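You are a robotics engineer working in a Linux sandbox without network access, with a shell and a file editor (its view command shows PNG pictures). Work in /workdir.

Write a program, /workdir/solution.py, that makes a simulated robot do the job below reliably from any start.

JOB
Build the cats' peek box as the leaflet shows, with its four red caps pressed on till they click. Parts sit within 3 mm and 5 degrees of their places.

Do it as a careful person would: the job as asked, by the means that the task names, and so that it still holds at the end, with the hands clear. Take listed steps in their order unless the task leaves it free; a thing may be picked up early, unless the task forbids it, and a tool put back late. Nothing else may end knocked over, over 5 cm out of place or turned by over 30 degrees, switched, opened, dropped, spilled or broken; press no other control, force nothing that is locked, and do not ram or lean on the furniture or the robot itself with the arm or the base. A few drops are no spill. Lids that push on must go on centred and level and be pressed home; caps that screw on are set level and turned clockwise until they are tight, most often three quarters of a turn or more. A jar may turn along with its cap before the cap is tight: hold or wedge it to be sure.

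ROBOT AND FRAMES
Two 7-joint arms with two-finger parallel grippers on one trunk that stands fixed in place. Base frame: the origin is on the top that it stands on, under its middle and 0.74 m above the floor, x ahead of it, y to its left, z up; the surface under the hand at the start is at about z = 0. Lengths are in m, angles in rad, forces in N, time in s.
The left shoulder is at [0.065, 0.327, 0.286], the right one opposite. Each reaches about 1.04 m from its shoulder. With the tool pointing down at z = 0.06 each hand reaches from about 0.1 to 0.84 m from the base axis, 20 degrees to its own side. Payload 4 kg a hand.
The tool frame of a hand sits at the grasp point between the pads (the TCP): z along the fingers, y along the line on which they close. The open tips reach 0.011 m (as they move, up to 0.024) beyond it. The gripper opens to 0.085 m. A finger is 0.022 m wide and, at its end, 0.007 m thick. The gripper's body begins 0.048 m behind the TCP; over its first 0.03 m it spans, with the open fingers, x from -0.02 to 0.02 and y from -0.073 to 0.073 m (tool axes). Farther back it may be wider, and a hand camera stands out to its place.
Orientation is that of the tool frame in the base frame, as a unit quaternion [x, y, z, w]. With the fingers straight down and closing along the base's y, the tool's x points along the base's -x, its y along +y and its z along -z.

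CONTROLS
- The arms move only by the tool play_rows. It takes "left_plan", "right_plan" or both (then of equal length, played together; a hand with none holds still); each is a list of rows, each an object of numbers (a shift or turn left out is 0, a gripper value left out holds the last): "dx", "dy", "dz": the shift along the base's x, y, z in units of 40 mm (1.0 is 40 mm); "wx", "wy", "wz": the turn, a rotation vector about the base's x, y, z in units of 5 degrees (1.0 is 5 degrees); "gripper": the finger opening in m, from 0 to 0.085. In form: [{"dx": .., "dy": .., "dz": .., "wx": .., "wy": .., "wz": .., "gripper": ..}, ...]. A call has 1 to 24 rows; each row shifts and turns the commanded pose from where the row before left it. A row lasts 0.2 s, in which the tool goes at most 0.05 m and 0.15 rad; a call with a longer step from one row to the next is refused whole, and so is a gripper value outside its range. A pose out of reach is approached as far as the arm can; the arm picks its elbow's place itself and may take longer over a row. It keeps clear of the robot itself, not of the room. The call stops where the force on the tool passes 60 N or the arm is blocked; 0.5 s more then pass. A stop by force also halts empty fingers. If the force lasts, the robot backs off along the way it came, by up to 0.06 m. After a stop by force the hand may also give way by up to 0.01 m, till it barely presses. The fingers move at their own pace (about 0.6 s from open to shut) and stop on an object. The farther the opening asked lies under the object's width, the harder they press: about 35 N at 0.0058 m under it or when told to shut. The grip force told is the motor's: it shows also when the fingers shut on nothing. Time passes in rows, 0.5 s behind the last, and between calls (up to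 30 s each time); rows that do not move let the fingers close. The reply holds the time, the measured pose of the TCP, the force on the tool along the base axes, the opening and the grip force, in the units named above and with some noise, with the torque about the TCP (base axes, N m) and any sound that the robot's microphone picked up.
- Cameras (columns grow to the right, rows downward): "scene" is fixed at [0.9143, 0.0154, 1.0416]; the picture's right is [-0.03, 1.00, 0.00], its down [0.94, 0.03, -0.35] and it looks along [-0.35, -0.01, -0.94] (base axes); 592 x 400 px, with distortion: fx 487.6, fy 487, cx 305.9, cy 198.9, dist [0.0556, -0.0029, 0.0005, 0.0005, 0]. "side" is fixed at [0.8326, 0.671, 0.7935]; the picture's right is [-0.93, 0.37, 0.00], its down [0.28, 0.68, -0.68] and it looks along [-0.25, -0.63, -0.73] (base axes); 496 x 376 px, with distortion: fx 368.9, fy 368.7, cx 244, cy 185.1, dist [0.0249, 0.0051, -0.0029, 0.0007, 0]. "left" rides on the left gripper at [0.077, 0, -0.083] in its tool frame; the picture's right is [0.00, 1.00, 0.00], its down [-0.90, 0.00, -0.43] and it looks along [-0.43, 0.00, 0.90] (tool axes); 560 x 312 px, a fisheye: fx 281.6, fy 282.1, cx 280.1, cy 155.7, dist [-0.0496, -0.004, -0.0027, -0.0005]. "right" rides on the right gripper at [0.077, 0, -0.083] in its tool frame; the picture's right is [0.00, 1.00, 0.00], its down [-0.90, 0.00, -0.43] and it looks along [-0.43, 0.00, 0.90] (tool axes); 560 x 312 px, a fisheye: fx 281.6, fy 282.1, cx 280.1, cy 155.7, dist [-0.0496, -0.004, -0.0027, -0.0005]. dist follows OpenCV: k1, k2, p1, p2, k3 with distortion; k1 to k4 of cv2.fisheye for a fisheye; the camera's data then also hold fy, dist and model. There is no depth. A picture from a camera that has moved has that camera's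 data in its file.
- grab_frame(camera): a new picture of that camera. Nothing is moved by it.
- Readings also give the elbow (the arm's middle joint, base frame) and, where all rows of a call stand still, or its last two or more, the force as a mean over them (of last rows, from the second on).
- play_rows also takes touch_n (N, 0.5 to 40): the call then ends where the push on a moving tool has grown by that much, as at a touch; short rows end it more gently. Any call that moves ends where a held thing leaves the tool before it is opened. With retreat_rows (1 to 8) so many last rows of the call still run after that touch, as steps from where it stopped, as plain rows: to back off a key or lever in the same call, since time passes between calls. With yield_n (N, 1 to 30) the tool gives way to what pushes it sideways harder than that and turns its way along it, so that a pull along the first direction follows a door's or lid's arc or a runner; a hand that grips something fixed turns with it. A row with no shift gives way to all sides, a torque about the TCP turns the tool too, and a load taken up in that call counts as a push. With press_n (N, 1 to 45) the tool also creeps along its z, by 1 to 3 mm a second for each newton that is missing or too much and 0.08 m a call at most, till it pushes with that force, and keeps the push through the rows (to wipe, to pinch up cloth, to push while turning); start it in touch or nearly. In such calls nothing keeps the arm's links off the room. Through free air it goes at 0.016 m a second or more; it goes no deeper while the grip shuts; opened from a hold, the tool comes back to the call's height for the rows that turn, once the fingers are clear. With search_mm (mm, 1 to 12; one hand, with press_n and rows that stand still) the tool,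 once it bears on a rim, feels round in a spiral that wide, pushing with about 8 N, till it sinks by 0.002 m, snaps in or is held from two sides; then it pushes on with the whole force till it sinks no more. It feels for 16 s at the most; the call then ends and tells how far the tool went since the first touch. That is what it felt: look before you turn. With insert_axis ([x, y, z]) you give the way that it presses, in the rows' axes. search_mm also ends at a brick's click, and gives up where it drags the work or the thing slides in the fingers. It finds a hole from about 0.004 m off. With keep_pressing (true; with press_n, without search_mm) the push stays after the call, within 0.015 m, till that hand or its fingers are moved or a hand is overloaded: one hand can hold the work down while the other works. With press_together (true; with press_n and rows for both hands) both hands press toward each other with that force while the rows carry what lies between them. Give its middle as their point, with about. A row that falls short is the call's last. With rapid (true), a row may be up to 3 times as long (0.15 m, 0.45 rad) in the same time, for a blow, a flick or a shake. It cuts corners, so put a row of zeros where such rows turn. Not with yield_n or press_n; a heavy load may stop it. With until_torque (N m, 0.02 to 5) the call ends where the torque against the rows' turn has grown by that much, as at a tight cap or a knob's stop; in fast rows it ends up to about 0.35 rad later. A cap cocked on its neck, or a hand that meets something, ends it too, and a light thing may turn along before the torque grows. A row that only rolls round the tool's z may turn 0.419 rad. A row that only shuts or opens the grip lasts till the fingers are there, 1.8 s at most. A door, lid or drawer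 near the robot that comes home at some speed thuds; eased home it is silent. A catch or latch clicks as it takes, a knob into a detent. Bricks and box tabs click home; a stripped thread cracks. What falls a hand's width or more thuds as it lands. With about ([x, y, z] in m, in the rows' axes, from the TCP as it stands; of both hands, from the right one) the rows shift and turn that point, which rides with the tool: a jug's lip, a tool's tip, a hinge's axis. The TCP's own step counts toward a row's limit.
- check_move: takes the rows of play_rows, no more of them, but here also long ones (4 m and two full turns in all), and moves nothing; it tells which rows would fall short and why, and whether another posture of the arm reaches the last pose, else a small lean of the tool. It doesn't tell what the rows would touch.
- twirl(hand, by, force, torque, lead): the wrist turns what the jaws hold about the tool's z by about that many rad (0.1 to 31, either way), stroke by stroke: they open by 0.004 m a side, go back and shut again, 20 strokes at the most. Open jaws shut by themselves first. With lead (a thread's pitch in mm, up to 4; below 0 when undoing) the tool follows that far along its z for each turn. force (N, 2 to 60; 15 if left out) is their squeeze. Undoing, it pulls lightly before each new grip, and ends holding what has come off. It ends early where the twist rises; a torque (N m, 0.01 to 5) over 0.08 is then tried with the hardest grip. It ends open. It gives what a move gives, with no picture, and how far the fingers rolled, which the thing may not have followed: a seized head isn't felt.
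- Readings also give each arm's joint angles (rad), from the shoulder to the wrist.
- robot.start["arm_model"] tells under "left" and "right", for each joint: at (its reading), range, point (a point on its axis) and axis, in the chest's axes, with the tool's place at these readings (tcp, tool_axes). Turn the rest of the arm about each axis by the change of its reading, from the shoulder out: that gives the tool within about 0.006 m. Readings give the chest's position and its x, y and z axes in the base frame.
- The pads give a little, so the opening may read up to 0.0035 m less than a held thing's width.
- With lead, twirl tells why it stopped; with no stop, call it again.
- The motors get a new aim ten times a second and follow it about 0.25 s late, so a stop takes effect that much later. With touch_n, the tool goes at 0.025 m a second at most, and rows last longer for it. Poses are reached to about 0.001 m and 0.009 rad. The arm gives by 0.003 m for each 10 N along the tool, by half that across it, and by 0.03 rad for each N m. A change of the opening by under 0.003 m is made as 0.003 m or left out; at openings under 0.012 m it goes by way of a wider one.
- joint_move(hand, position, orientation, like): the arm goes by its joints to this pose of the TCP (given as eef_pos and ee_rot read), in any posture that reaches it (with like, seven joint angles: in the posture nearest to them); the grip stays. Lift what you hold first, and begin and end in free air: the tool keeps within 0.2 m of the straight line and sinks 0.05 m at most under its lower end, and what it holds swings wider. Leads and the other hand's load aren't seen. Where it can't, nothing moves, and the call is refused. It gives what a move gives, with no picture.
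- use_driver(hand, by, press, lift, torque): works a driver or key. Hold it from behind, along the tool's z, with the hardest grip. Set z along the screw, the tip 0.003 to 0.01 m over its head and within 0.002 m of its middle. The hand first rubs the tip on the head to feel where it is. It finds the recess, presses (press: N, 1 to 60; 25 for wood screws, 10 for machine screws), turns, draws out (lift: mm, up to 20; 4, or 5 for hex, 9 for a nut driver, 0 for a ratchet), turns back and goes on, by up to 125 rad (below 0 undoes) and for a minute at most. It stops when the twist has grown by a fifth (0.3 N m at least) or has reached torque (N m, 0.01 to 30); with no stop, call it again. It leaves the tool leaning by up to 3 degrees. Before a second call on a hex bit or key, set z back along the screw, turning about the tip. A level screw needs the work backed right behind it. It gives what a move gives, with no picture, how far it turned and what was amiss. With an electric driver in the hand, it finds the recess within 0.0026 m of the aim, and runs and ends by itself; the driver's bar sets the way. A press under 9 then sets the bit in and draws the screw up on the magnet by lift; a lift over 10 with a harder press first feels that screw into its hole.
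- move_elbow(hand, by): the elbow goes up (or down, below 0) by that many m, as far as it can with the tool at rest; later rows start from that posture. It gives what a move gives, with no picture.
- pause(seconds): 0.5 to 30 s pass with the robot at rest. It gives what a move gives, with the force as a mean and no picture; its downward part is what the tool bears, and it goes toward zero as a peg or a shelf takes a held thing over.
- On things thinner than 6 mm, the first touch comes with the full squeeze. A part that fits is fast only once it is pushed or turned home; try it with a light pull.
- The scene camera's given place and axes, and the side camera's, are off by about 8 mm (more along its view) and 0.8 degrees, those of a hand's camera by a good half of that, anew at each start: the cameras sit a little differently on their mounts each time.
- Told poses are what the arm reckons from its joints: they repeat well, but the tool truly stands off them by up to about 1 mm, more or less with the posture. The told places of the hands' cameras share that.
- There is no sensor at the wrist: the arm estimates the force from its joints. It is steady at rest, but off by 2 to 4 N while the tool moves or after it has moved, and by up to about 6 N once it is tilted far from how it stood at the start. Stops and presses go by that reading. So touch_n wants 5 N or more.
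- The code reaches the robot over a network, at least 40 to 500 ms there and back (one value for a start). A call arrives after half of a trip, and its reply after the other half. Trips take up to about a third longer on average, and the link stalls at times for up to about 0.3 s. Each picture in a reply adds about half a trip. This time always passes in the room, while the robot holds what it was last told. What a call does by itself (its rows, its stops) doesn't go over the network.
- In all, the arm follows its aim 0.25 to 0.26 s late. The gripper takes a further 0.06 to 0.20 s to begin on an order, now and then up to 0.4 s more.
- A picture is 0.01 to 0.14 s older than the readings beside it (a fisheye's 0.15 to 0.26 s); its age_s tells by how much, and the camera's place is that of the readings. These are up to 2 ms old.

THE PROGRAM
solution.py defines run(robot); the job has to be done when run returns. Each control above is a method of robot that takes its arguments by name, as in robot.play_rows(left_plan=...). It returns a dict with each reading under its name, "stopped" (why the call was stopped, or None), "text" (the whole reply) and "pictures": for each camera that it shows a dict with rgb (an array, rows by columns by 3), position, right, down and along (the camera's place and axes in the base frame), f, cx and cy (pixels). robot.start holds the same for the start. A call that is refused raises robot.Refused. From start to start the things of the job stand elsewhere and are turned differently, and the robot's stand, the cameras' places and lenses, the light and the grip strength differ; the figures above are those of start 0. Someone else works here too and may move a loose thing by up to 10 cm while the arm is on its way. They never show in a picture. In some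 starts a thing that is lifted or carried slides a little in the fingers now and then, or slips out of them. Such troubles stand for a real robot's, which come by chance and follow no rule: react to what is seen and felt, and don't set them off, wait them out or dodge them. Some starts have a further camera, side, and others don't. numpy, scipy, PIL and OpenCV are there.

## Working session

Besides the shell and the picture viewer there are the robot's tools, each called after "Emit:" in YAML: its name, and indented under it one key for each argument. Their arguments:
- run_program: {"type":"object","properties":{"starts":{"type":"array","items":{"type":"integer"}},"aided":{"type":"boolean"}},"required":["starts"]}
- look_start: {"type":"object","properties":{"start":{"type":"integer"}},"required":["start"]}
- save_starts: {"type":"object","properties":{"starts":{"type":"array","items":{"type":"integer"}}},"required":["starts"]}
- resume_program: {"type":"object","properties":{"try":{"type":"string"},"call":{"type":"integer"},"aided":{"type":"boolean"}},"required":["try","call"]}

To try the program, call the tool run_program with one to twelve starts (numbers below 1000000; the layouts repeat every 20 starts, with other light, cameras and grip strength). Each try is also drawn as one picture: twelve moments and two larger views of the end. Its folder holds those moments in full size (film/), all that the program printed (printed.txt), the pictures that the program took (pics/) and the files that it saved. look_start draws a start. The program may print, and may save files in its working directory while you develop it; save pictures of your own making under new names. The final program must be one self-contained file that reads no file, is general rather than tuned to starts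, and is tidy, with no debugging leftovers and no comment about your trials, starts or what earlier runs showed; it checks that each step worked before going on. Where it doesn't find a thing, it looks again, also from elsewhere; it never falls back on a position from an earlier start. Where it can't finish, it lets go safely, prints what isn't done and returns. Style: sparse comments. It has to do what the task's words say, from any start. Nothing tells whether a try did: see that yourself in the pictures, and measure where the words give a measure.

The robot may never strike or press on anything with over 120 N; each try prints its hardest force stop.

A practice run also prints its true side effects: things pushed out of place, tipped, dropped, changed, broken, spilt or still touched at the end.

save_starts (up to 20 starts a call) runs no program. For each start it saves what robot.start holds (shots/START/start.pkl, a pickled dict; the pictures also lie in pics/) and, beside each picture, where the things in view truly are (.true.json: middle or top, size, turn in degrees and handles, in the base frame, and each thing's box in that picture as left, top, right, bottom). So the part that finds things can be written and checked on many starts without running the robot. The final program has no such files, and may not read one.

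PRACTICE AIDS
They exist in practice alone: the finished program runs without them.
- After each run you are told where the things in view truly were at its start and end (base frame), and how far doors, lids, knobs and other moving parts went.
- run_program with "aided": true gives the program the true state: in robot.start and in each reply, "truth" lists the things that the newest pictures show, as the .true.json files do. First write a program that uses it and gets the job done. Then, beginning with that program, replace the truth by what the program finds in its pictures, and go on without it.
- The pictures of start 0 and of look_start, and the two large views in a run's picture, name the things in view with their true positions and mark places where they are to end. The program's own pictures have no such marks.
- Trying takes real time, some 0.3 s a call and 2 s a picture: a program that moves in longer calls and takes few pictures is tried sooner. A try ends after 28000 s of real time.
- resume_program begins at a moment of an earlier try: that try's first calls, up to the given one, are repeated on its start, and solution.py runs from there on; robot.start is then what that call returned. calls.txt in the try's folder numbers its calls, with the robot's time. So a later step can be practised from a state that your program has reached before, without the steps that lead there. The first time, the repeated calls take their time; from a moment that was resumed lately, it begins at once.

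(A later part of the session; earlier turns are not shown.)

```bash
cd /workdir && wc -l src/*.py && cat mk.sh && ls dev runs | head -120
```

```text
   197 src/a_geom.py
   162 src/b_shapes.py
   244 src/c_vision.py
   220 src/d_search.py
   181 src/e_arm.py
   223 src/f_room.py
   226 src/g_find.py
   212 src/h_plan.py
   415 src/i_job.py
  2080 total
#!/bin/bash
cd /workdir
case "$1" in
  final) cat src/*.py > solution.py;;
  *) cat src/*.py dev/tail.py > solution.py;;
esac
python3 -m py_compile solution.py && rm -rf __pycache__
dev:
base.py
c1.py
cam0.py
e1.py
e2.py
e3.py
fake.py
g1.py
g2.py
gt.pkl
lib.py
mont.py
p1.py
resume.py
s1.py
s2.py
s3.py
s4.py
s5.py
show.py
sum.sh
t1.py
t2.py
t3.py
t4.py
t5.py
t6.py
t7.py
t8.py
t9.py
tail.py
truthworld.py
w1.py
x1.py
x2.py
x3.py
x4.py
zoom.py

runs:
002_start0
003_start0
004_start1
005_start1
006_start2
006_start3
006_start4
006_start5
007_start2
008_start20
008_start22
008_start24
008_start25
008_start27
008_start28
008_start37
008_start42
009_start101
009_start103
009_start106
009_start109
009_start111
009_start113
009_start115
009_start116
010_start0
010_start116
011_start200
011_start201
011_start209
011_start216
012_start200
013_start200
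014_start200
014_start205
015_start220
015_start221
015_start222
015_start225
015_start229
015_start236
016_start242
016_start243
016_start244
016_start246
016_start251
016_start253
016_start255
016_start256
017_start244
018_start244
019_start244
020_start264
020_start266
020_start267
020_start268
020_start269
020_start270
020_start272
020_start274
020_start276
020_start277
021_start267
022_start280
022_start281
022_start283
022_start285
022_start286
022_start291
022_start293
022_start295
022_start298
022_start299
```

```bash
cd /workdir && cat src/h_plan.py
```

```text
# ---------------------------------------------------------------- choosing grasps

HAND_OVER_COST = 3.0
STAND_OFF = 0.05
# The stages of a hand-over: how much wider giver and taker open, how far off the taker is, and the least gap (mm).
PASSING = ((0, 0, 0, 0.5), (0.016, 0, 0, 0.5), (0, 0.016, 0, 3), (0, 0.016, 0.02, 3))


def pinches(shape):
    """Ways to pinch a part: spot, closing axis, way in, width, the tips' depth past the spot (mm), and drawback."""
    if shape is POST:
        for across, z, depth, pitch in itertools.product((EX, EY), (28, 42, 56), (4, 14), range(0, 360, 15)):
            yield (0, 0, z), across, turn(across, pitch) @ -EZ, 25.8, depth, (14 - depth) / 25 + (56 - z) / 200
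        for across, z, pitch in itertools.product((EX, EY), (20, 30, 42, 52, 62), (90, 270)):
            yield (0, 0, z), across, turn(across, pitch) @ -EZ, 25.8, -5, 2 + abs(z - 36) / 50
    elif shape is CAP:
        holds = (10, 7), (10, 3), (13, 4)
        for yaw, (z, depth), pitch in itertools.product(range(0, 180, 30), holds, range(0, 360, 15)):
            across = turn(EZ, yaw) @ EX
            yield (0, 0, z), across, turn(across, pitch) @ -EZ, 23.8, depth, (z - depth - 3) / 8
    elif shape is LID:
        for yaw, pitch in itertools.product(range(0, 180, 30), range(-45, 46, 15)):
            across = turn(EZ, yaw) @ EX
            yield (0, 0, 20), across, turn(across, pitch) @ -EZ, 21.6, 10 - abs(pitch) / 15, 0
    else:
        end, _, height = shape.hi / MM
        for x in np.arange(-8, 9) * 10:
            for (z, way), pitch in itertools.product(((height - 9, -EZ), (9, EZ)), range(-45, 46, 15)):
                if abs(x) < end - 9:
                    yield (x, 0, z), EY, turn(EY, pitch) @ way, 5, 9, abs(pitch) / 100
            for way, depth in itertools.product((EY, -EY), (1.8, 7)):
                if abs(x) < end - 9:
                    yield (x, 0, height / 2), EZ, way, height, depth, 0.5 - depth / 20
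            for way, roll, depth in itertools.product((EY, -EY), (-28, -20, -10, 10, 20, 28), (0, 1.8)):
                if abs(x) < end - 20 and x % 20 == 0:
                    R, (sine, cosine) = turn(EX, roll), turn(EZ, abs(roll))[1, :2]
                    yield ((x, 0, height / 2), R @ EZ, R @ way, height * cosine + 5 * sine, depth + height / 2 * sine,
                           1 + abs(roll) / 20 - depth / 10)
        for side, z, pitch in itertools.product((-1, 1), (10, height / 2, height - 10), range(-45, 46, 15)):
            yield (side * (end - 9), 0, z), EY, turn(EY, pitch) @ EX * -side, 5, 9, 0.3
        # A panel that is hemmed in all round can still be taken with a finger in each peek hole.
        (x, _, z), _, r = shape.holes[0]
        for way, depth in itertools.product((EY, -EY), (1.8, 3)):
            yield (0, 0, z), EX, way, 2 * (x - math.sqrt(r ** 2 - 11 ** 2)), depth, 1.5 - depth / 10


@functools.cache
def grasps(shape):
    """Tool poses in a part's frame, the part's width between the pads, and each one's drawback."""
    rows = []
    for (spot, across, way, width, depth, cost), flip in itertools.product(pinches(shape), (1, -1)):
        G = pose(np.array(spot) * MM + way * (depth * MM - tip_reach(width * MM)),
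                 np.column_stack([np.cross(flip * across, way), flip * across, way]))
        if gripper(width * MM).pick(slice(4, None)).at(G).gap(shape.core) > 2 * MM:
            off_centre = apply(inv(G), shape.middle[None])[0, 0]
            rows.append((G, width * MM, cost + 5 * abs(off_centre + 0.02) * (shape in PANELS)))
    return [np.array(column) for column in zip(*rows)]


def tightness(gaps, least=0.4 * MM):
    return np.where(gaps > least, 0.5 * (1 - gaps / 0.012) ** 2, np.inf)


def hardship(arm, tools, widths, obstacles):
    """How awkward it is to bring the fingers to each of these poses; infinite where it can't be done."""
    _, first, back = np.unique(np.c_[tools.reshape(-1, 16), widths].round(4) + 0, True, True, axis=0)
    tools, widths = tools[first], widths[first]
    cost = sum(arm.strain(T) for T in (tools, backed(tools, STAND_OFF), shifted(tools, 0.09 * EZ))) / 3
    cost = np.where(leaning(tools) < 1.7, cost + 0.8 * leaning(tools) ** 2, np.inf)
    for failed in arm.failures:
        cost += 1.5 * np.exp(-(np.linalg.norm(tools[:, :3, 3] - failed[:3, 3], axis=1) / 0.02) ** 2
                             - (np.linalg.norm(tools[:, :3, :3] - failed[:3, :3], axis=(1, 2)) / 0.6) ** 2)
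    obstacles = obstacles.pick(np.linalg.norm(obstacles.poses[:, :3, 3] - tools[0, :3, 3], axis=1)
                               < 0.45 + np.linalg.norm(obstacles.half, axis=1))
    for width in np.unique(widths):
        for slack, by in ((0, 0), (0.012, 0), (0.012, 0.015), (0.012, 0.033), (0.012, STAND_OFF)):
            which = np.flatnonzero(np.isfinite(cost) & (widths == width))
            if len(which):
                hand = gripper(width + slack)
                hand = hand.grown(0.003 * (np.arange(len(hand.half))[:, None] > 3))
                cost[which] += tightness(hand.at(backed(tools[which], by)).gap(obstacles, 0.012))
    return cost[back.ravel()]


class Plan:
    """Which hand takes a part and how; with a hand-over, which takes it from there and where."""

    def __init__(self, cost, part, seat, holds, meeting=None):
        self.cost, self.part, self.seat, self.holds, self.meeting = cost, part, seat, holds, meeting


class Planner(Lookout):
    def pick_costs(self, part):
        poses, widths, costs = grasps(part.shape)
        return {arm: costs + hardship(arm, part.local @ poses, widths, self.obstacles(part)) for arm in self.arms}

    def seat_costs(self, shape, seat, obstacles):
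        """For each hand and grasp, the cost of filling a seat, and the best way round for the part to sit."""
        poses, widths, _ = grasps(shape)
        seats, result = seat @ np.array(shape.alike), {}
        tools = (self.floor.at() @ seats)[:, None] @ poses
        for arm in self.arms:
            cost = hardship(arm, tools.reshape(-1, 4, 4), np.tile(widths, len(seats)), obstacles)
            cost = cost.reshape(len(seats), -1)
            result[arm] = cost.min(0), seats[cost.argmin(0)]
        return result

    def plan(self, parts, seats):
        """The next move of the best pairing of parts and seats; failing that, just a hold on a part, or none."""
        picks = [self.pick_costs(part) for part in parts]
        fills = [self.seat_costs(parts[0].shape, seat, self.obstacles(*parts)) for seat in seats]
        table = np.array([[min(min((pick[arm] + fill[arm][0]).min(),
                                   pick[arm].min() + fill[self.other(arm)][0].min() + HAND_OVER_COST + 1, 50)
                               for arm in self.arms) for fill in fills] for pick in picks])
        pairs = sorted(zip(*optimize.linear_sum_assignment(table)), key=lambda pair: table[pair])
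        for i, j in pairs + sorted(np.ndindex(table.shape), key=lambda pair: table[pair]):
            best = None
            for arm in self.arms:
                cost = picks[i][arm] + fills[j][arm][0]
                g = cost.argmin()
                if cost[g] < (best.cost if best else np.inf):
                    best = Plan(cost[g], parts[i], fills[j][arm][1][g], [(arm, g)])
            for arm in self.arms:
                best = self.plan_hand_over(parts[i], arm, picks[i][arm], *fills[j][self.other(arm)], best)
            if best:
                return best
        cost, part, arm = min(((pick[arm], part, arm) for part, pick in zip(parts, picks) for arm in self.arms),
                              key=lambda option: option[0].min())
        return Plan(cost.min(), part, None, [(arm, cost.argmin())] if cost.min() < np.inf else [])

    def plan_hand_over(self, part, giver, pick, fill, seats, best):
        """A plan with a hand-over, if that beats the best one so far."""
        poses, widths, costs = grasps(part.shape)
        taker, fill, tried = self.other(giver), fill + costs, 0
        for g in np.argsort(pick):
            bound = (best.cost if best else 50) - HAND_OVER_COST - pick[g]
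            takes = np.flatnonzero(fill < bound)
            if not len(takes) or tried > 8:
                break
            cost = fill[takes]
            for width in np.unique(widths[takes]):
                which = widths[takes] == width
                for mine, theirs, by, least in PASSING:
                    hands = gripper(width + theirs).at(backed(poses[takes[which]], by))
                    cost[which] += tightness(hands.gap(gripper(widths[g] + mine).at(poses[g]), 0.012), least * MM) / 2
            for k in np.argsort(cost)[:3]:
                if cost[k] < bound:
                    tried += 1
                    strain, meeting = self.meeting(part, giver, g, takes[k])
                    total = pick[g] + cost[k] + strain + HAND_OVER_COST
                    if total < (best.cost if best else np.inf):
                        best = Plan(total, part, seats[takes[k]], [(giver, g), (taker, takes[k])], meeting)
        return best

    def meeting(self, part, giver, first, second):
        """The cost of the best pose in the air for a part held by both hands, and that pose."""
        shape, (poses, widths, _) = part.shape, grasps(part.shape)
        wrists = backed(poses[[first, second]], WRIST_TO_TCP)[:, :3, 3]
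        across = swing(unit(wrists[0] - wrists[1]), giver.outward * EY)
        turns = [turn(EZ, yaw) @ turn(EY, spin) @ across for yaw in (-25, 0, 25) for spin in range(0, 360, 20)]
        spots = [(x, y, 0) for x in (0.44, 0.51, 0.58) for y in np.arange(-0.24, 0.35, 0.08)]
        T = placed(shape, np.repeat(spots, len(turns), 0), np.tile(turns, (len(spots), 1, 1)))
        T = T[np.maximum(leaning(T @ poses[first]), leaning(T @ poses[second])) < 1.75]
        if not len(T):
            return np.inf, None
        hands = [gripper(widths[g] + 0.02).at(poses[g]) for g in (first, second)]
        points = apply(T, Boxes.join([shape.hull, *hands]).dotted(0.04))
        T[:, 2, 3] += (Relief(self.obstacles(part), 0.03).at(points) + 0.03 - points[..., 2]).max(1)
        centres = middle(shape, T)
        cost = (4 * centres[:, 2] + 0.4 * self.over_box(centres, 0.02)
                + 0.5 * np.linalg.norm(centres - part.centre(), axis=1) - 0.6)
        for arm, g in ((giver, first), (self.other(giver), second)):
            for by in (0, 0.09):
                cost += arm.strain(backed(T @ poses[g], by)) / 2 + 0.05 * leaning(T @ poses[g]) ** 2
        return max(cost.min(), 0), T[cost.argmin()]

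    def shoves(self, part):
        """Ways to push a part along, those first that leave it most in the open."""
        others, shape = self.obstacles(part), part.shape
        ways = rot(np.radians(np.arange(0, 360, 10))[:, None] * EZ) @ EX
        pushes = ways[:, None] * np.arange(0.02, 0.085, 0.01)[:, None]
        ends = shifted(np.tile(part.local, (*pushes.shape[:2], 1, 1)), pushes + MM * EZ)
        blocked = np.minimum.accumulate(shape.hull.at(ends).gap(others), axis=1) < -2 * MM
        points = apply(ends, shape.hull.dotted(0.01))
        hemmed = (Relief(others, 0.024).at(points) > points[..., 2].min() + 2 * MM).mean(-1)
        cost = hemmed + blocked + 20 * self.astray(middle(shape, ends)) + RANDOM.uniform(0, 0.15, blocked.shape)
        best = cost.argmin(1)
        return [pushes[i, best[i]] for i in np.argsort(cost.min(1))]

    def plan_shove(self, part):
        """A hand, the pose for its shut fingers just behind a part, and the push from there."""
        ground, body = Relief(self.obstacles(part)), part.shape.hull.at(part.local)
        dots = np.r_[gripper(0).pick(slice(4)).grown(MM).dotted(0.003), gripper(0).grown(4 * MM).dotted(0.015)]
        dots = dots[(dots[:, 2] > tip_reach(0) - 0.01) ^ (dots[:, 2] < -0.01)]
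        for push in self.shoves(part):
            way, aside = unit(push), RANDOM.uniform(-1, 1, 300) ** 3 * part.shape.radius
            yaws = math.degrees(math.atan2(way[1], way[0])) + 90 * RANDOM.integers(4, size=len(aside))
            tools = np.array([tool_pose(part.centre() + np.cross(EZ, way) * by, yaw) for by, yaw in zip(aside, yaws)])
            tools[:, :3, 3] -= way * RANDOM.uniform(0.015, part.shape.radius + 0.025, (len(tools), 1))
            points = apply(tools, dots)
            tools[:, 2, 3] += np.max([(ground.at(points + push * f) - points[..., 2]).max(1)
                                      for f in np.linspace(0, 1, 9)], 0) + 0.5 * MM
            gaps = [gripper(0).at(shifted(tools, by)).gap(body) for by in (0 * way, 0.02 * EZ, 0.01 * way)]
            fits = (np.minimum(gaps[0], gaps[1]) > 2 * MM) & (gaps[2] < -2.5 * MM)
            options = [(np.where(fits, arm.strain(tools) + arm.strain(shifted(tools, push + STAND_OFF * EZ))
                                 + 30 * abs(aside) + 30 * tools[:, 2, 3], np.inf), arm) for arm in self.arms]
            cost, arm = min(options, key=lambda option: option[0].min())
            if cost.min() < np.inf:
                return arm, tools[cost.argmin()], push
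        raise Setback(f'there is no way to get at the {part.shape.name}')
```

```bash
cd /workdir && cat src/i_job.py
```

```text
# ---------------------------------------------------------------- handling

DITHERS = np.array([(0, 0), (0, 0.6), (0, -0.6), (0.7, 0), (-0.7, 0), (0.8, 0.8), (-0.8, -0.8), (-0.8, 0.8),
                    (0.8, -0.8), (0, 1.4), (0, -1.4), (1.6, 0), (-1.6, 0)]) * MM
FREE_SPOTS = np.array(list(itertools.product(np.arange(-0.28, 0.1, 0.025), np.arange(-0.47, 0.34, 0.025))))


class Handler(Planner):
    """Takes parts, passes them from hand to hand, and puts them down."""

    def opening(self, part, tool, width):
        """The opening that leaves the fingers most room on both of their sides."""
        obstacles, way = self.obstacles(part), np.array([backed(tool, by) for by in (0.002, 0.015, 0.03)])

        def closeness(w):
            outside = [gripper(w).pick([i, i + 1]).at(way).gap(obstacles).min() for i in range(0, 10, 2)]
            return np.exp(-np.array([(w - width) / 2, *outside]) / 0.002).sum()

        in_holes = part.shape in PANELS and abs(tool[:3, 1] @ part.local[:3, 0]) > 0.9
        slacks = np.array([13, 11, 8] if in_holes else [26, 21, 17, 14, 11, 8]) * MM
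        return min(np.minimum(width + slacks, WIDE_OPEN), key=closeness)

    def pick(self, part, arm, g):
        G, width = (column[g] for column in grasps(part.shape)[:2])
        opening = self.opening(part, part.local @ G, width)
        self.travel(arm, backed(part.local @ G, STAND_OFF), opening)
        view, scene, before = self.snap(arm), self.standing(part), part.local
        fit([view], [part], {part: sigma(2, 2, 0.5, 0.3, 0.3, 1.5)}, scene)
        share, seen = support([view], part, scene)
        if share < 0.4 and seen > 15:
            part.local = before
            raise Setback(f'the {part.shape.name} is not where it was')
        goal = part.local @ G
        stopped = arm.slide(backed(goal, 0.025), touch_n=8)
        if not stopped:
            stopped = arm.steer(goal, 0.005, rest=1, touch_n=7)
        if apart(arm.at(), goal)[0] > 0.003:
            arm.slide(backed(arm.aim, STAND_OFF))
            raise Setback(f'the fingers could not get round the {part.shape.name}')
        if stopped:
            arm.slide(backed(arm.aim, 0.5 * MM))
        self.take(arm, part, G, width, opening)
        up = part.at(self.tools())[:3, 2] * np.sign(part.at(self.tools())[2, 2])
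        self.check(arm, arm.slide(shifted(arm.aim, 0.018 * (up if up[2] > 0.9 else EZ)), 0.006, touch_n=15))

    def take(self, arm, part, G, width, opening):
        arm.set_grip(0)
        if not arm.holds(width, 0.0035):
            arm.set_grip(opening)
            arm.slide(backed(arm.aim, STAND_OFF))
            raise Setback(f'the fingers missed the {part.shape.name}')
        arm.held, arm.grip = part, arm.width()
        off_aim = offset(inv(arm.at()) @ part.at(self.tools()), inv(G))
        part.parent, part.local = arm.side, nudged(inv(G), off_aim * (1, 0, 1, 0, 1, 0))

    def release(self, arm):
        part, arm.held = arm.held, None
        part.parent, part.local = None, part.at(self.tools())
        if part.shape is LONG_DIVIDER and arm.grip < 0.008:
            # Nothing holds it upright yet: its rocking has to die down between barely open fingers.
            arm.play([], 0.008, rest=44)
        arm.set_grip(self.opening(part, arm.at(), arm.grip))
        arm.slide(backed(arm.aim, STAND_OFF), 0.017, rest=2)

    def hand_over(self, part, meeting, taker, g):
        giver = self.other(taker)
        G, width = (column[g] for column in grasps(part.shape)[:2])
        self.park(taker)
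        self.travel(giver, meeting @ inv(part.local))
        self.travel(taker, backed(part.at(self.tools()) @ G, 0.09), width + 0.018)
        for by in (0.04, 0):
            view = self.snap(taker)
            self.gauge(giver, [self.snap(giver), view])
            goal = view.told @ view.mount.local @ inv(view.eye()) @ part.at(self.tools()) @ G
            stopped = taker.steer(backed(goal, by), 0.005, rest=2, touch_n=8)
            if stopped or not giver.holds(giver.grip):
                taker.slide(backed(taker.aim, 0.08))
                self.check(giver, stopped)
        self.take(taker, part, G, width, width + 0.018)
        giver.held = None
        giver.set_grip(giver.grip + 0.018)
        giver.slide(backed(giver.aim, 0.09), 0.02)
        self.park(giver)
        self.check(taker)

    def gauge(self, arm, views, box=False):
        """Measures how a part sits in a hand, and with box where that stands, both as this hand reckons."""
        part, scene = arm.held, self.standing()
        firm = sigma(1, 0.3, 0.7, 0.3, 0.3, 0.3) * np.repeat([1, 1 if part.shape in (POST, *PANELS) else 3], 3)
        slack = firm + sigma(2, 0, 3, 0, 3, 0)
        free = {view: ARM_ERROR for view in views if view.side != arm.side}
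        stayed = Thing(part.shape, part.local, arm.side)
        if not box:
            fit(views, [stayed], free, self.things, (5, 4, 3, 2.2, 1.6, 1.2))
        elif self.register(views, hand=arm.side) < 0.45:
            raise Setback('the box is not as it was')
        fit(views, [stayed], {stayed: firm}, scene, (1.6, 1.2, 1, 0.8))
        moved = [Thing(part.shape, T, arm.side) for T in slides(views, part, scene)]
        for trial in moved:
            fit(views, [trial], {trial: slack}, scene, (2, 1.6, 1.2, 1, 0.8))
        best = max([stayed, *moved], key=lambda trial: support(views, trial, scene)[0] + 0.04 * (trial is stayed))
        if best is not stayed:
            part.local = best.local
        free[part] = firm if best is stayed else slack
        if box:
            free[self.floor] = sigma(1, 1, 1, 0.1, 0.1, 0.5)
        fit(views, [part, *self.built() * box], free, self.things, (1.4, 1.1, 0.9, 0.8))
        if support(views, part, scene)[0] < 0.48:
            raise BadHold(f'the {part.shape.name} is not to be made out in the hand')

    def shove(self, part):
        """Pushes a part that the fingers can't get round to where they can; it has to be found anew then."""
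        arm, start, push = self.plan_shove(part)
        self.travel(arm, shifted(start, STAND_OFF * EZ), 0)
        arm.slide(shifted(start, 0.02 * EZ), touch_n=8)
        if arm.steer(start, 0.004, rest=1, touch_n=6):
            arm.slide(shifted(arm.aim, MM * EZ))
        arm.slide(shifted(arm.aim, push), 0.005, rest=1, touch_n=9)
        moved = max((arm.at() - start)[:3, 3] @ unit(push) - 0.004, 0)
        back = shifted(arm.aim, -0.003 * unit(push))
        arm.play(paced(arm.aim, [back, shifted(back, STAND_OFF * EZ)], 0.015), rest=1)
        arm.set_grip(0.045)
        self.things.remove(part)
        raise Lost(part.shape, part.centre() + moved / 2 * unit(push))

    def set_down(self, arm):
        """Lowers what a hand holds on to free ground, and lets go of it there."""
        self.check(arm)
        part = arm.held
        spots = apply(self.board.local, np.c_[FREE_SPOTS, np.zeros(len(FREE_SPOTS))])
        tools = np.array([pose(spot, turn(EZ, yaw) @ arm.aim[:3, :3]) for spot in spots for yaw in (-90, 0, 90)])
        points = apply(tools, self.bulk(arm).dotted(0.025))
        tools[:, 2, 3] += (Relief(self.obstacles(), CLEARANCE).at(points) - points[..., 2]).max(1)
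        beside = Relief(self.obstacles(), 0.055).at(apply(tools @ part.local, part.shape.filling))
        within_reach = arm.posture(np.array([tool_pose(spot * (1, 1, 0)) for spot in tools[:, :3, 3]]))[0] > 0.36
        cost = (arm.strain(tools) + 50 * tools[:, 2, 3] - 5 * within_reach + 3 * (beside > MAT_TOP + 2 * MM).mean(1)
                + np.linalg.norm(tools[:, :3, 3] - arm.aim[:3, 3], axis=1)
                + 50 * self.astray(apply(tools @ part.local, part.shape.marks)).max(1))
        goal = tools[cost.argmin()]
        self.travel(arm, shifted(goal, CLEARANCE * EZ))
        self.let_down(arm, goal[2, 3] - 0.02)

    def let_down(self, arm, lowest_z):
        arm.slide(shifted(arm.aim, (lowest_z - arm.aim[2, 3]) * EZ), 0.003, touch_n=6)
        self.release(arm)


# ---------------------------------------------------------------- fitting a part

class Fitting:
    """Brings a held part down on to its seat, watched by both hands' cameras."""

    def __init__(self, job, arm, seat):
        self.job, self.arm, self.part, self.seat = job, arm, arm.held, seat
        self.cameras, self.gates = [arm], np.array(GATES[self.part.shape]) * MM
        self.hover, self.aside, self.dithers = self.gates[0] + 0.018, np.zeros(2), itertools.cycle(DITHERS)

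    def place(self):
        return self.job.floor.at() @ self.seat

    def goal(self, height):
        return shifted(self.place() @ pose(np.r_[self.aside, 0]), height * EZ) @ inv(self.part.local)

    def heights(self):
        """How high each corner of the part is over its place."""
        marks = self.part.shape.marks
        return (apply(self.part.at(self.job.tools()), marks) - apply(self.place(), marks))[:, 2]

    def measure(self):
        self.job.check(self.arm)
        self.job.gauge(self.arm, [self.job.snap(arm) for arm in self.cameras], box=True)

    def lower(self, height, step, force=6):
        stopped = self.arm.steer(self.goal(height), step, rest=2, touch_n=force)
        self.job.check(self.arm)
        return stopped

    def lift(self, height):
        rise = max(height - self.heights().min(), 0)
        self.job.check(self.arm, self.arm.slide(shifted(self.arm.aim, rise * EZ), 0.005))

    def carry_out(self):
        job, arm, shape = self.job, self.arm, self.part.shape
        self.cameras, self.aside = [arm], np.zeros(2)
        job.travel(arm, self.goal(self.hover))
        views = [job.snap(arm)]
        # The lid hides the box from above, so it is watched at a corner.
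        watched = [t for t in job.built() if t.shape is POST] if shape is LID else [self.part]
        with contextlib.suppress(Setback):
            views.append(job.look_at(watched, 0.17 + shape.radius / 3, views, [job.other(arm)], self.hover))
            self.cameras.append(job.other(arm))
        job.check(arm)
        job.gauge(arm, views, box=True)
        self.lower(self.gates[0] + 0.009, 0.005)
        self.measure()
        for gate in self.gates:
            self.thread(gate)
        if shape is not CAP:
            self.send_home()

    def thread(self, gate):
        """Passes a height where the part has to thread in; where it catches, lifts it out and aims anew."""
        stages = np.arange(gate - 0.007, 0.004, -0.014) if gate == self.gates[-1] else []
        for _ in range(5):
            for over, step in ((0.006, 0.004), (0.0025, 0.003)):
                if self.heights().mean() > gate + over + MM:
                    self.lower(gate + over, step)
            if all(self.sinks(height, gate) for height in [max(gate - 0.007, -MM), *stages[1:]]):
                return
            heights = self.heights()
            self.aside = next(self.dithers)
            if np.ptp(heights) > 0.002:
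                self.aside = self.aside - 0.5 * MM * unit((heights - heights.mean()) @ self.part.shape.marks[:, :2])
            self.lift(gate + 0.006)
            self.measure()
        raise Setback(f'the {self.part.shape.name} does not go in')

    def sinks(self, height, gate):
        """Lowers the part, and tells whether all of it came along."""
        cap = self.part.shape is CAP
        self.lower(height, 0.002 if height > gate - 0.01 else 0.004, 11 if self.part.shape in (CAP, POST) else 6)
        self.measure()
        height = max(height, 0)
        return self.heights().max() < (gate - 1.4 * MM if cap else height + min(0.45 * (gate - height), 3.2 * MM))

    def send_home(self):
        for force in (6, 10, 16):
            if self.heights().max() > 0.0012:
                self.lower(-0.0003 * force, 0.003, force)
                self.measure()
            if np.ptp(self.heights()) > 0.006:
                break
        if self.heights().mean() > 0.003:
            raise Setback(f'the {self.part.shape.name} does not go home')


# ---------------------------------------------------------------- the job

PATIENCE = 15


class Job(Handler):
    def __init__(self, robot):
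        super().__init__(robot)
        self.surveyed, self.known, self.clicked = False, set(), set()

    def undone(self):
        return [shape for shape in SEATS if self.open_seats(shape)]

    def unpressed(self):
        return [t for t in self.built() if t.shape is CAP and t not in self.clicked]

    def progress(self):
        return len(self.built()) + len(self.clicked)

    def build(self):
        """Takes step after step, till the box is done or too many have come to nothing."""
        best, stalls, lost, doubtful = 0, 0, None, False
        while (self.undone() or self.unpressed()) and stalls < PATIENCE:
            before = self.progress()
            try:
                if not self.surveyed:
                    self.survey()
                    self.surveyed = True
                for arm in self.arms:
                    if arm.held:
                        self.set_down(arm)
                if doubtful:
                    self.review()
                if lost:
                    self.hunt(lost.shape, lost.near)
                lost, doubtful = None, False
                if self.unpressed():
                    self.press(self.unpressed()[0])
                else:
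                    self.add(self.undone()[0])
            except (Setback, ValueError) as setback:
                print('Setback:', setback)
                self.known.clear()
                lost, doubtful = setback if isinstance(setback, Lost) else lost, True
            stalls += self.progress() <= before
            if self.progress() > best:
                best, stalls = self.progress(), 0
                # What the lid will shut in is looked over once more before it goes on.
                doubtful |= self.undone()[:1] == [LID]

    def strays(self):
        """The loose parts that lie in, on or against the box."""
        return [t for shape in SEATS for t in self.loose(shape)
                if self.over_box(apply(t.local, shape.hull.dotted(0.02))).any()]

    def found_seated(self, part, views):
        """Looks at a loose part closely, and tells if it sits in its place after all."""
        if not self.inspect(part, views):
            self.things.remove(part)
            raise Lost(part.shape, part.centre())
        self.known.add(part)
        seats = [(misfit(part.shape, part.local, self.floor.at() @ seat), seat) for seat in self.open_seats(part.shape)]
        gap, seat = min(seats, key=lambda option: option[0])
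        if SEATED < gap < 4 * SEATED:
            self.register(views[-3:])
            gap = misfit(part.shape, part.local, self.floor.at() @ seat)
        if gap <= SEATED:
            part.parent, part.local = self.floor, seat
        return gap <= SEATED

    def add(self, shape):
        """Fits one more part of a shape; a part of another that lies in the way is first taken off the box."""
        if not self.loose(shape):
            self.hunt(shape)
        if not self.loose(shape):
            raise Setback(f'no {shape.name} is to be found')
        views, strays = [], self.strays()
        for part in strays + self.loose(shape):
            if part not in self.known and self.found_seated(part, views):
                return
        in_the_way = [t for t in strays if t.shape is not shape][-1:]
        plan = self.plan(in_the_way or strays or self.loose(shape), [] if in_the_way else self.open_seats(shape))
        if not plan.holds:
            self.shove(plan.part)
        part, (arm, g), clicks = plan.part, plan.holds[0], self.clicks
        with self.attempt(arm, part.local @ grasps(part.shape)[0][g]):
            self.pick(part, arm, g)
            if plan.seat is None:
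                raise BadHold(f'the {part.shape.name} has to be laid down and taken anew')
            if plan.meeting is not None:
                self.hand_over(part, plan.meeting, *plan.holds[1])
        arm = plan.holds[-1][0]
        with self.attempt(arm, self.floor.at() @ plan.seat @ inv(part.local)):
            self.fit_in(arm, plan.seat)
        self.release(arm)
        if self.clicks > clicks:
            self.clicked.add(part)
        self.confirm(part, plan.seat)

    def fit_in(self, arm, seat):
        """Seats a held part; after a setback the box is looked over, and if it is whole the part is tried again."""
        fitting, count = Fitting(self, arm, seat), len(self.built())
        for tries_left in (2, 1, 0):
            try:
                return fitting.carry_out()
            except Setback as setback:
                if isinstance(setback, (Lost, BadHold)) or not tries_left:
                    raise
                print('Setback:', setback)
            fitting.lift(fitting.hover)
            self.review()
            if len(self.built()) < count:
                raise Setback('the box has come apart')

    @contextlib.contextmanager
    def attempt(self, arm, tool):
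        """Notes a hand's pose where it leads to a setback, so that the next plan prefers another."""
        try:
            yield
        except Setback as setback:
            if not isinstance(setback, Lost):
                arm.failures.append(tool)
            raise

    def confirm(self, part, seat):
        views = [self.snap(arm) for arm in self.arms]
        part.parent, part.local = self.floor, seat
        self.register(views, part)
        if not self.sits(part, views):
            part.parent, part.local = None, part.at()
            self.known.discard(part)

    def press(self, cap):
        """Presses a cap home with the shut fingertips, harder if no click is heard."""
        crown = apply(cap.at(), CAP_HEIGHT * EZ[None])[0]
        tools = np.array([tool_pose(crown + tip_reach(0) * EZ, yaw) for yaw in range(0, 360, 30)])
        options = [(strain + np.linalg.norm(offset(T, arm.aim) * (3, 3, 3, 0.3, 0.3, 0.3)), arm, T)
                   for arm in self.arms for strain, T in zip(arm.strain(shifted(tools, 0.03 * EZ)), tools)]
        _, arm, goal = min(options, key=lambda option: option[0])
        self.travel(arm, shifted(goal, 0.025 * EZ), 0)
        clicks = self.clicks
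        arm.steer(shifted(goal, -0.003 * EZ), 0.004, touch_n=6)
        on_pin = bool(-0.0025 < arm.at()[2, 3] - goal[2, 3] < 0.008)
        for force in (25, 45) * on_pin:
            if self.clicks == clicks:
                arm.play([], rest=10, press_n=force, insert_axis=[0, 0, -1])
        if on_pin and self.clicks == clicks:
            arm.slide(shifted(arm.at(), -0.017 * EZ), 0.0015, rest=3)
        home = self.clicks > clicks or on_pin and arm.at()[2, 3] < goal[2, 3] + 0.8 * MM
        arm.slide(shifted(arm.aim, STAND_OFF * EZ), 0.01, rest=2)
        arm.set_grip(0.045)
        if not home:
            raise Setback('a cap did not click')
        self.clicked.add(cap)

    def leave(self):
        """Puts down what is still held, takes the hands clear and tells what is not done."""
        for arm in self.arms:
            with contextlib.suppress(Setback):
                if arm.held:
                    self.set_down(arm)
            with contextlib.suppress(Setback):
                if arm.held:
                    self.let_down(arm, 0)
                self.park(arm)
        left = [f'{len(self.open_seats(shape))} x {shape.name} to fit' for shape in self.undone()]
        left += ['a cap to press home'] * len(self.unpressed())
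        print('Not done: ' + ', '.join(left) if left else 'The peek box is built.')


def run(robot):
    job = Job(robot)
    try:
        job.build()
    except Exception as error:
        print('Stopped:', repr(error))
    job.leave()
```

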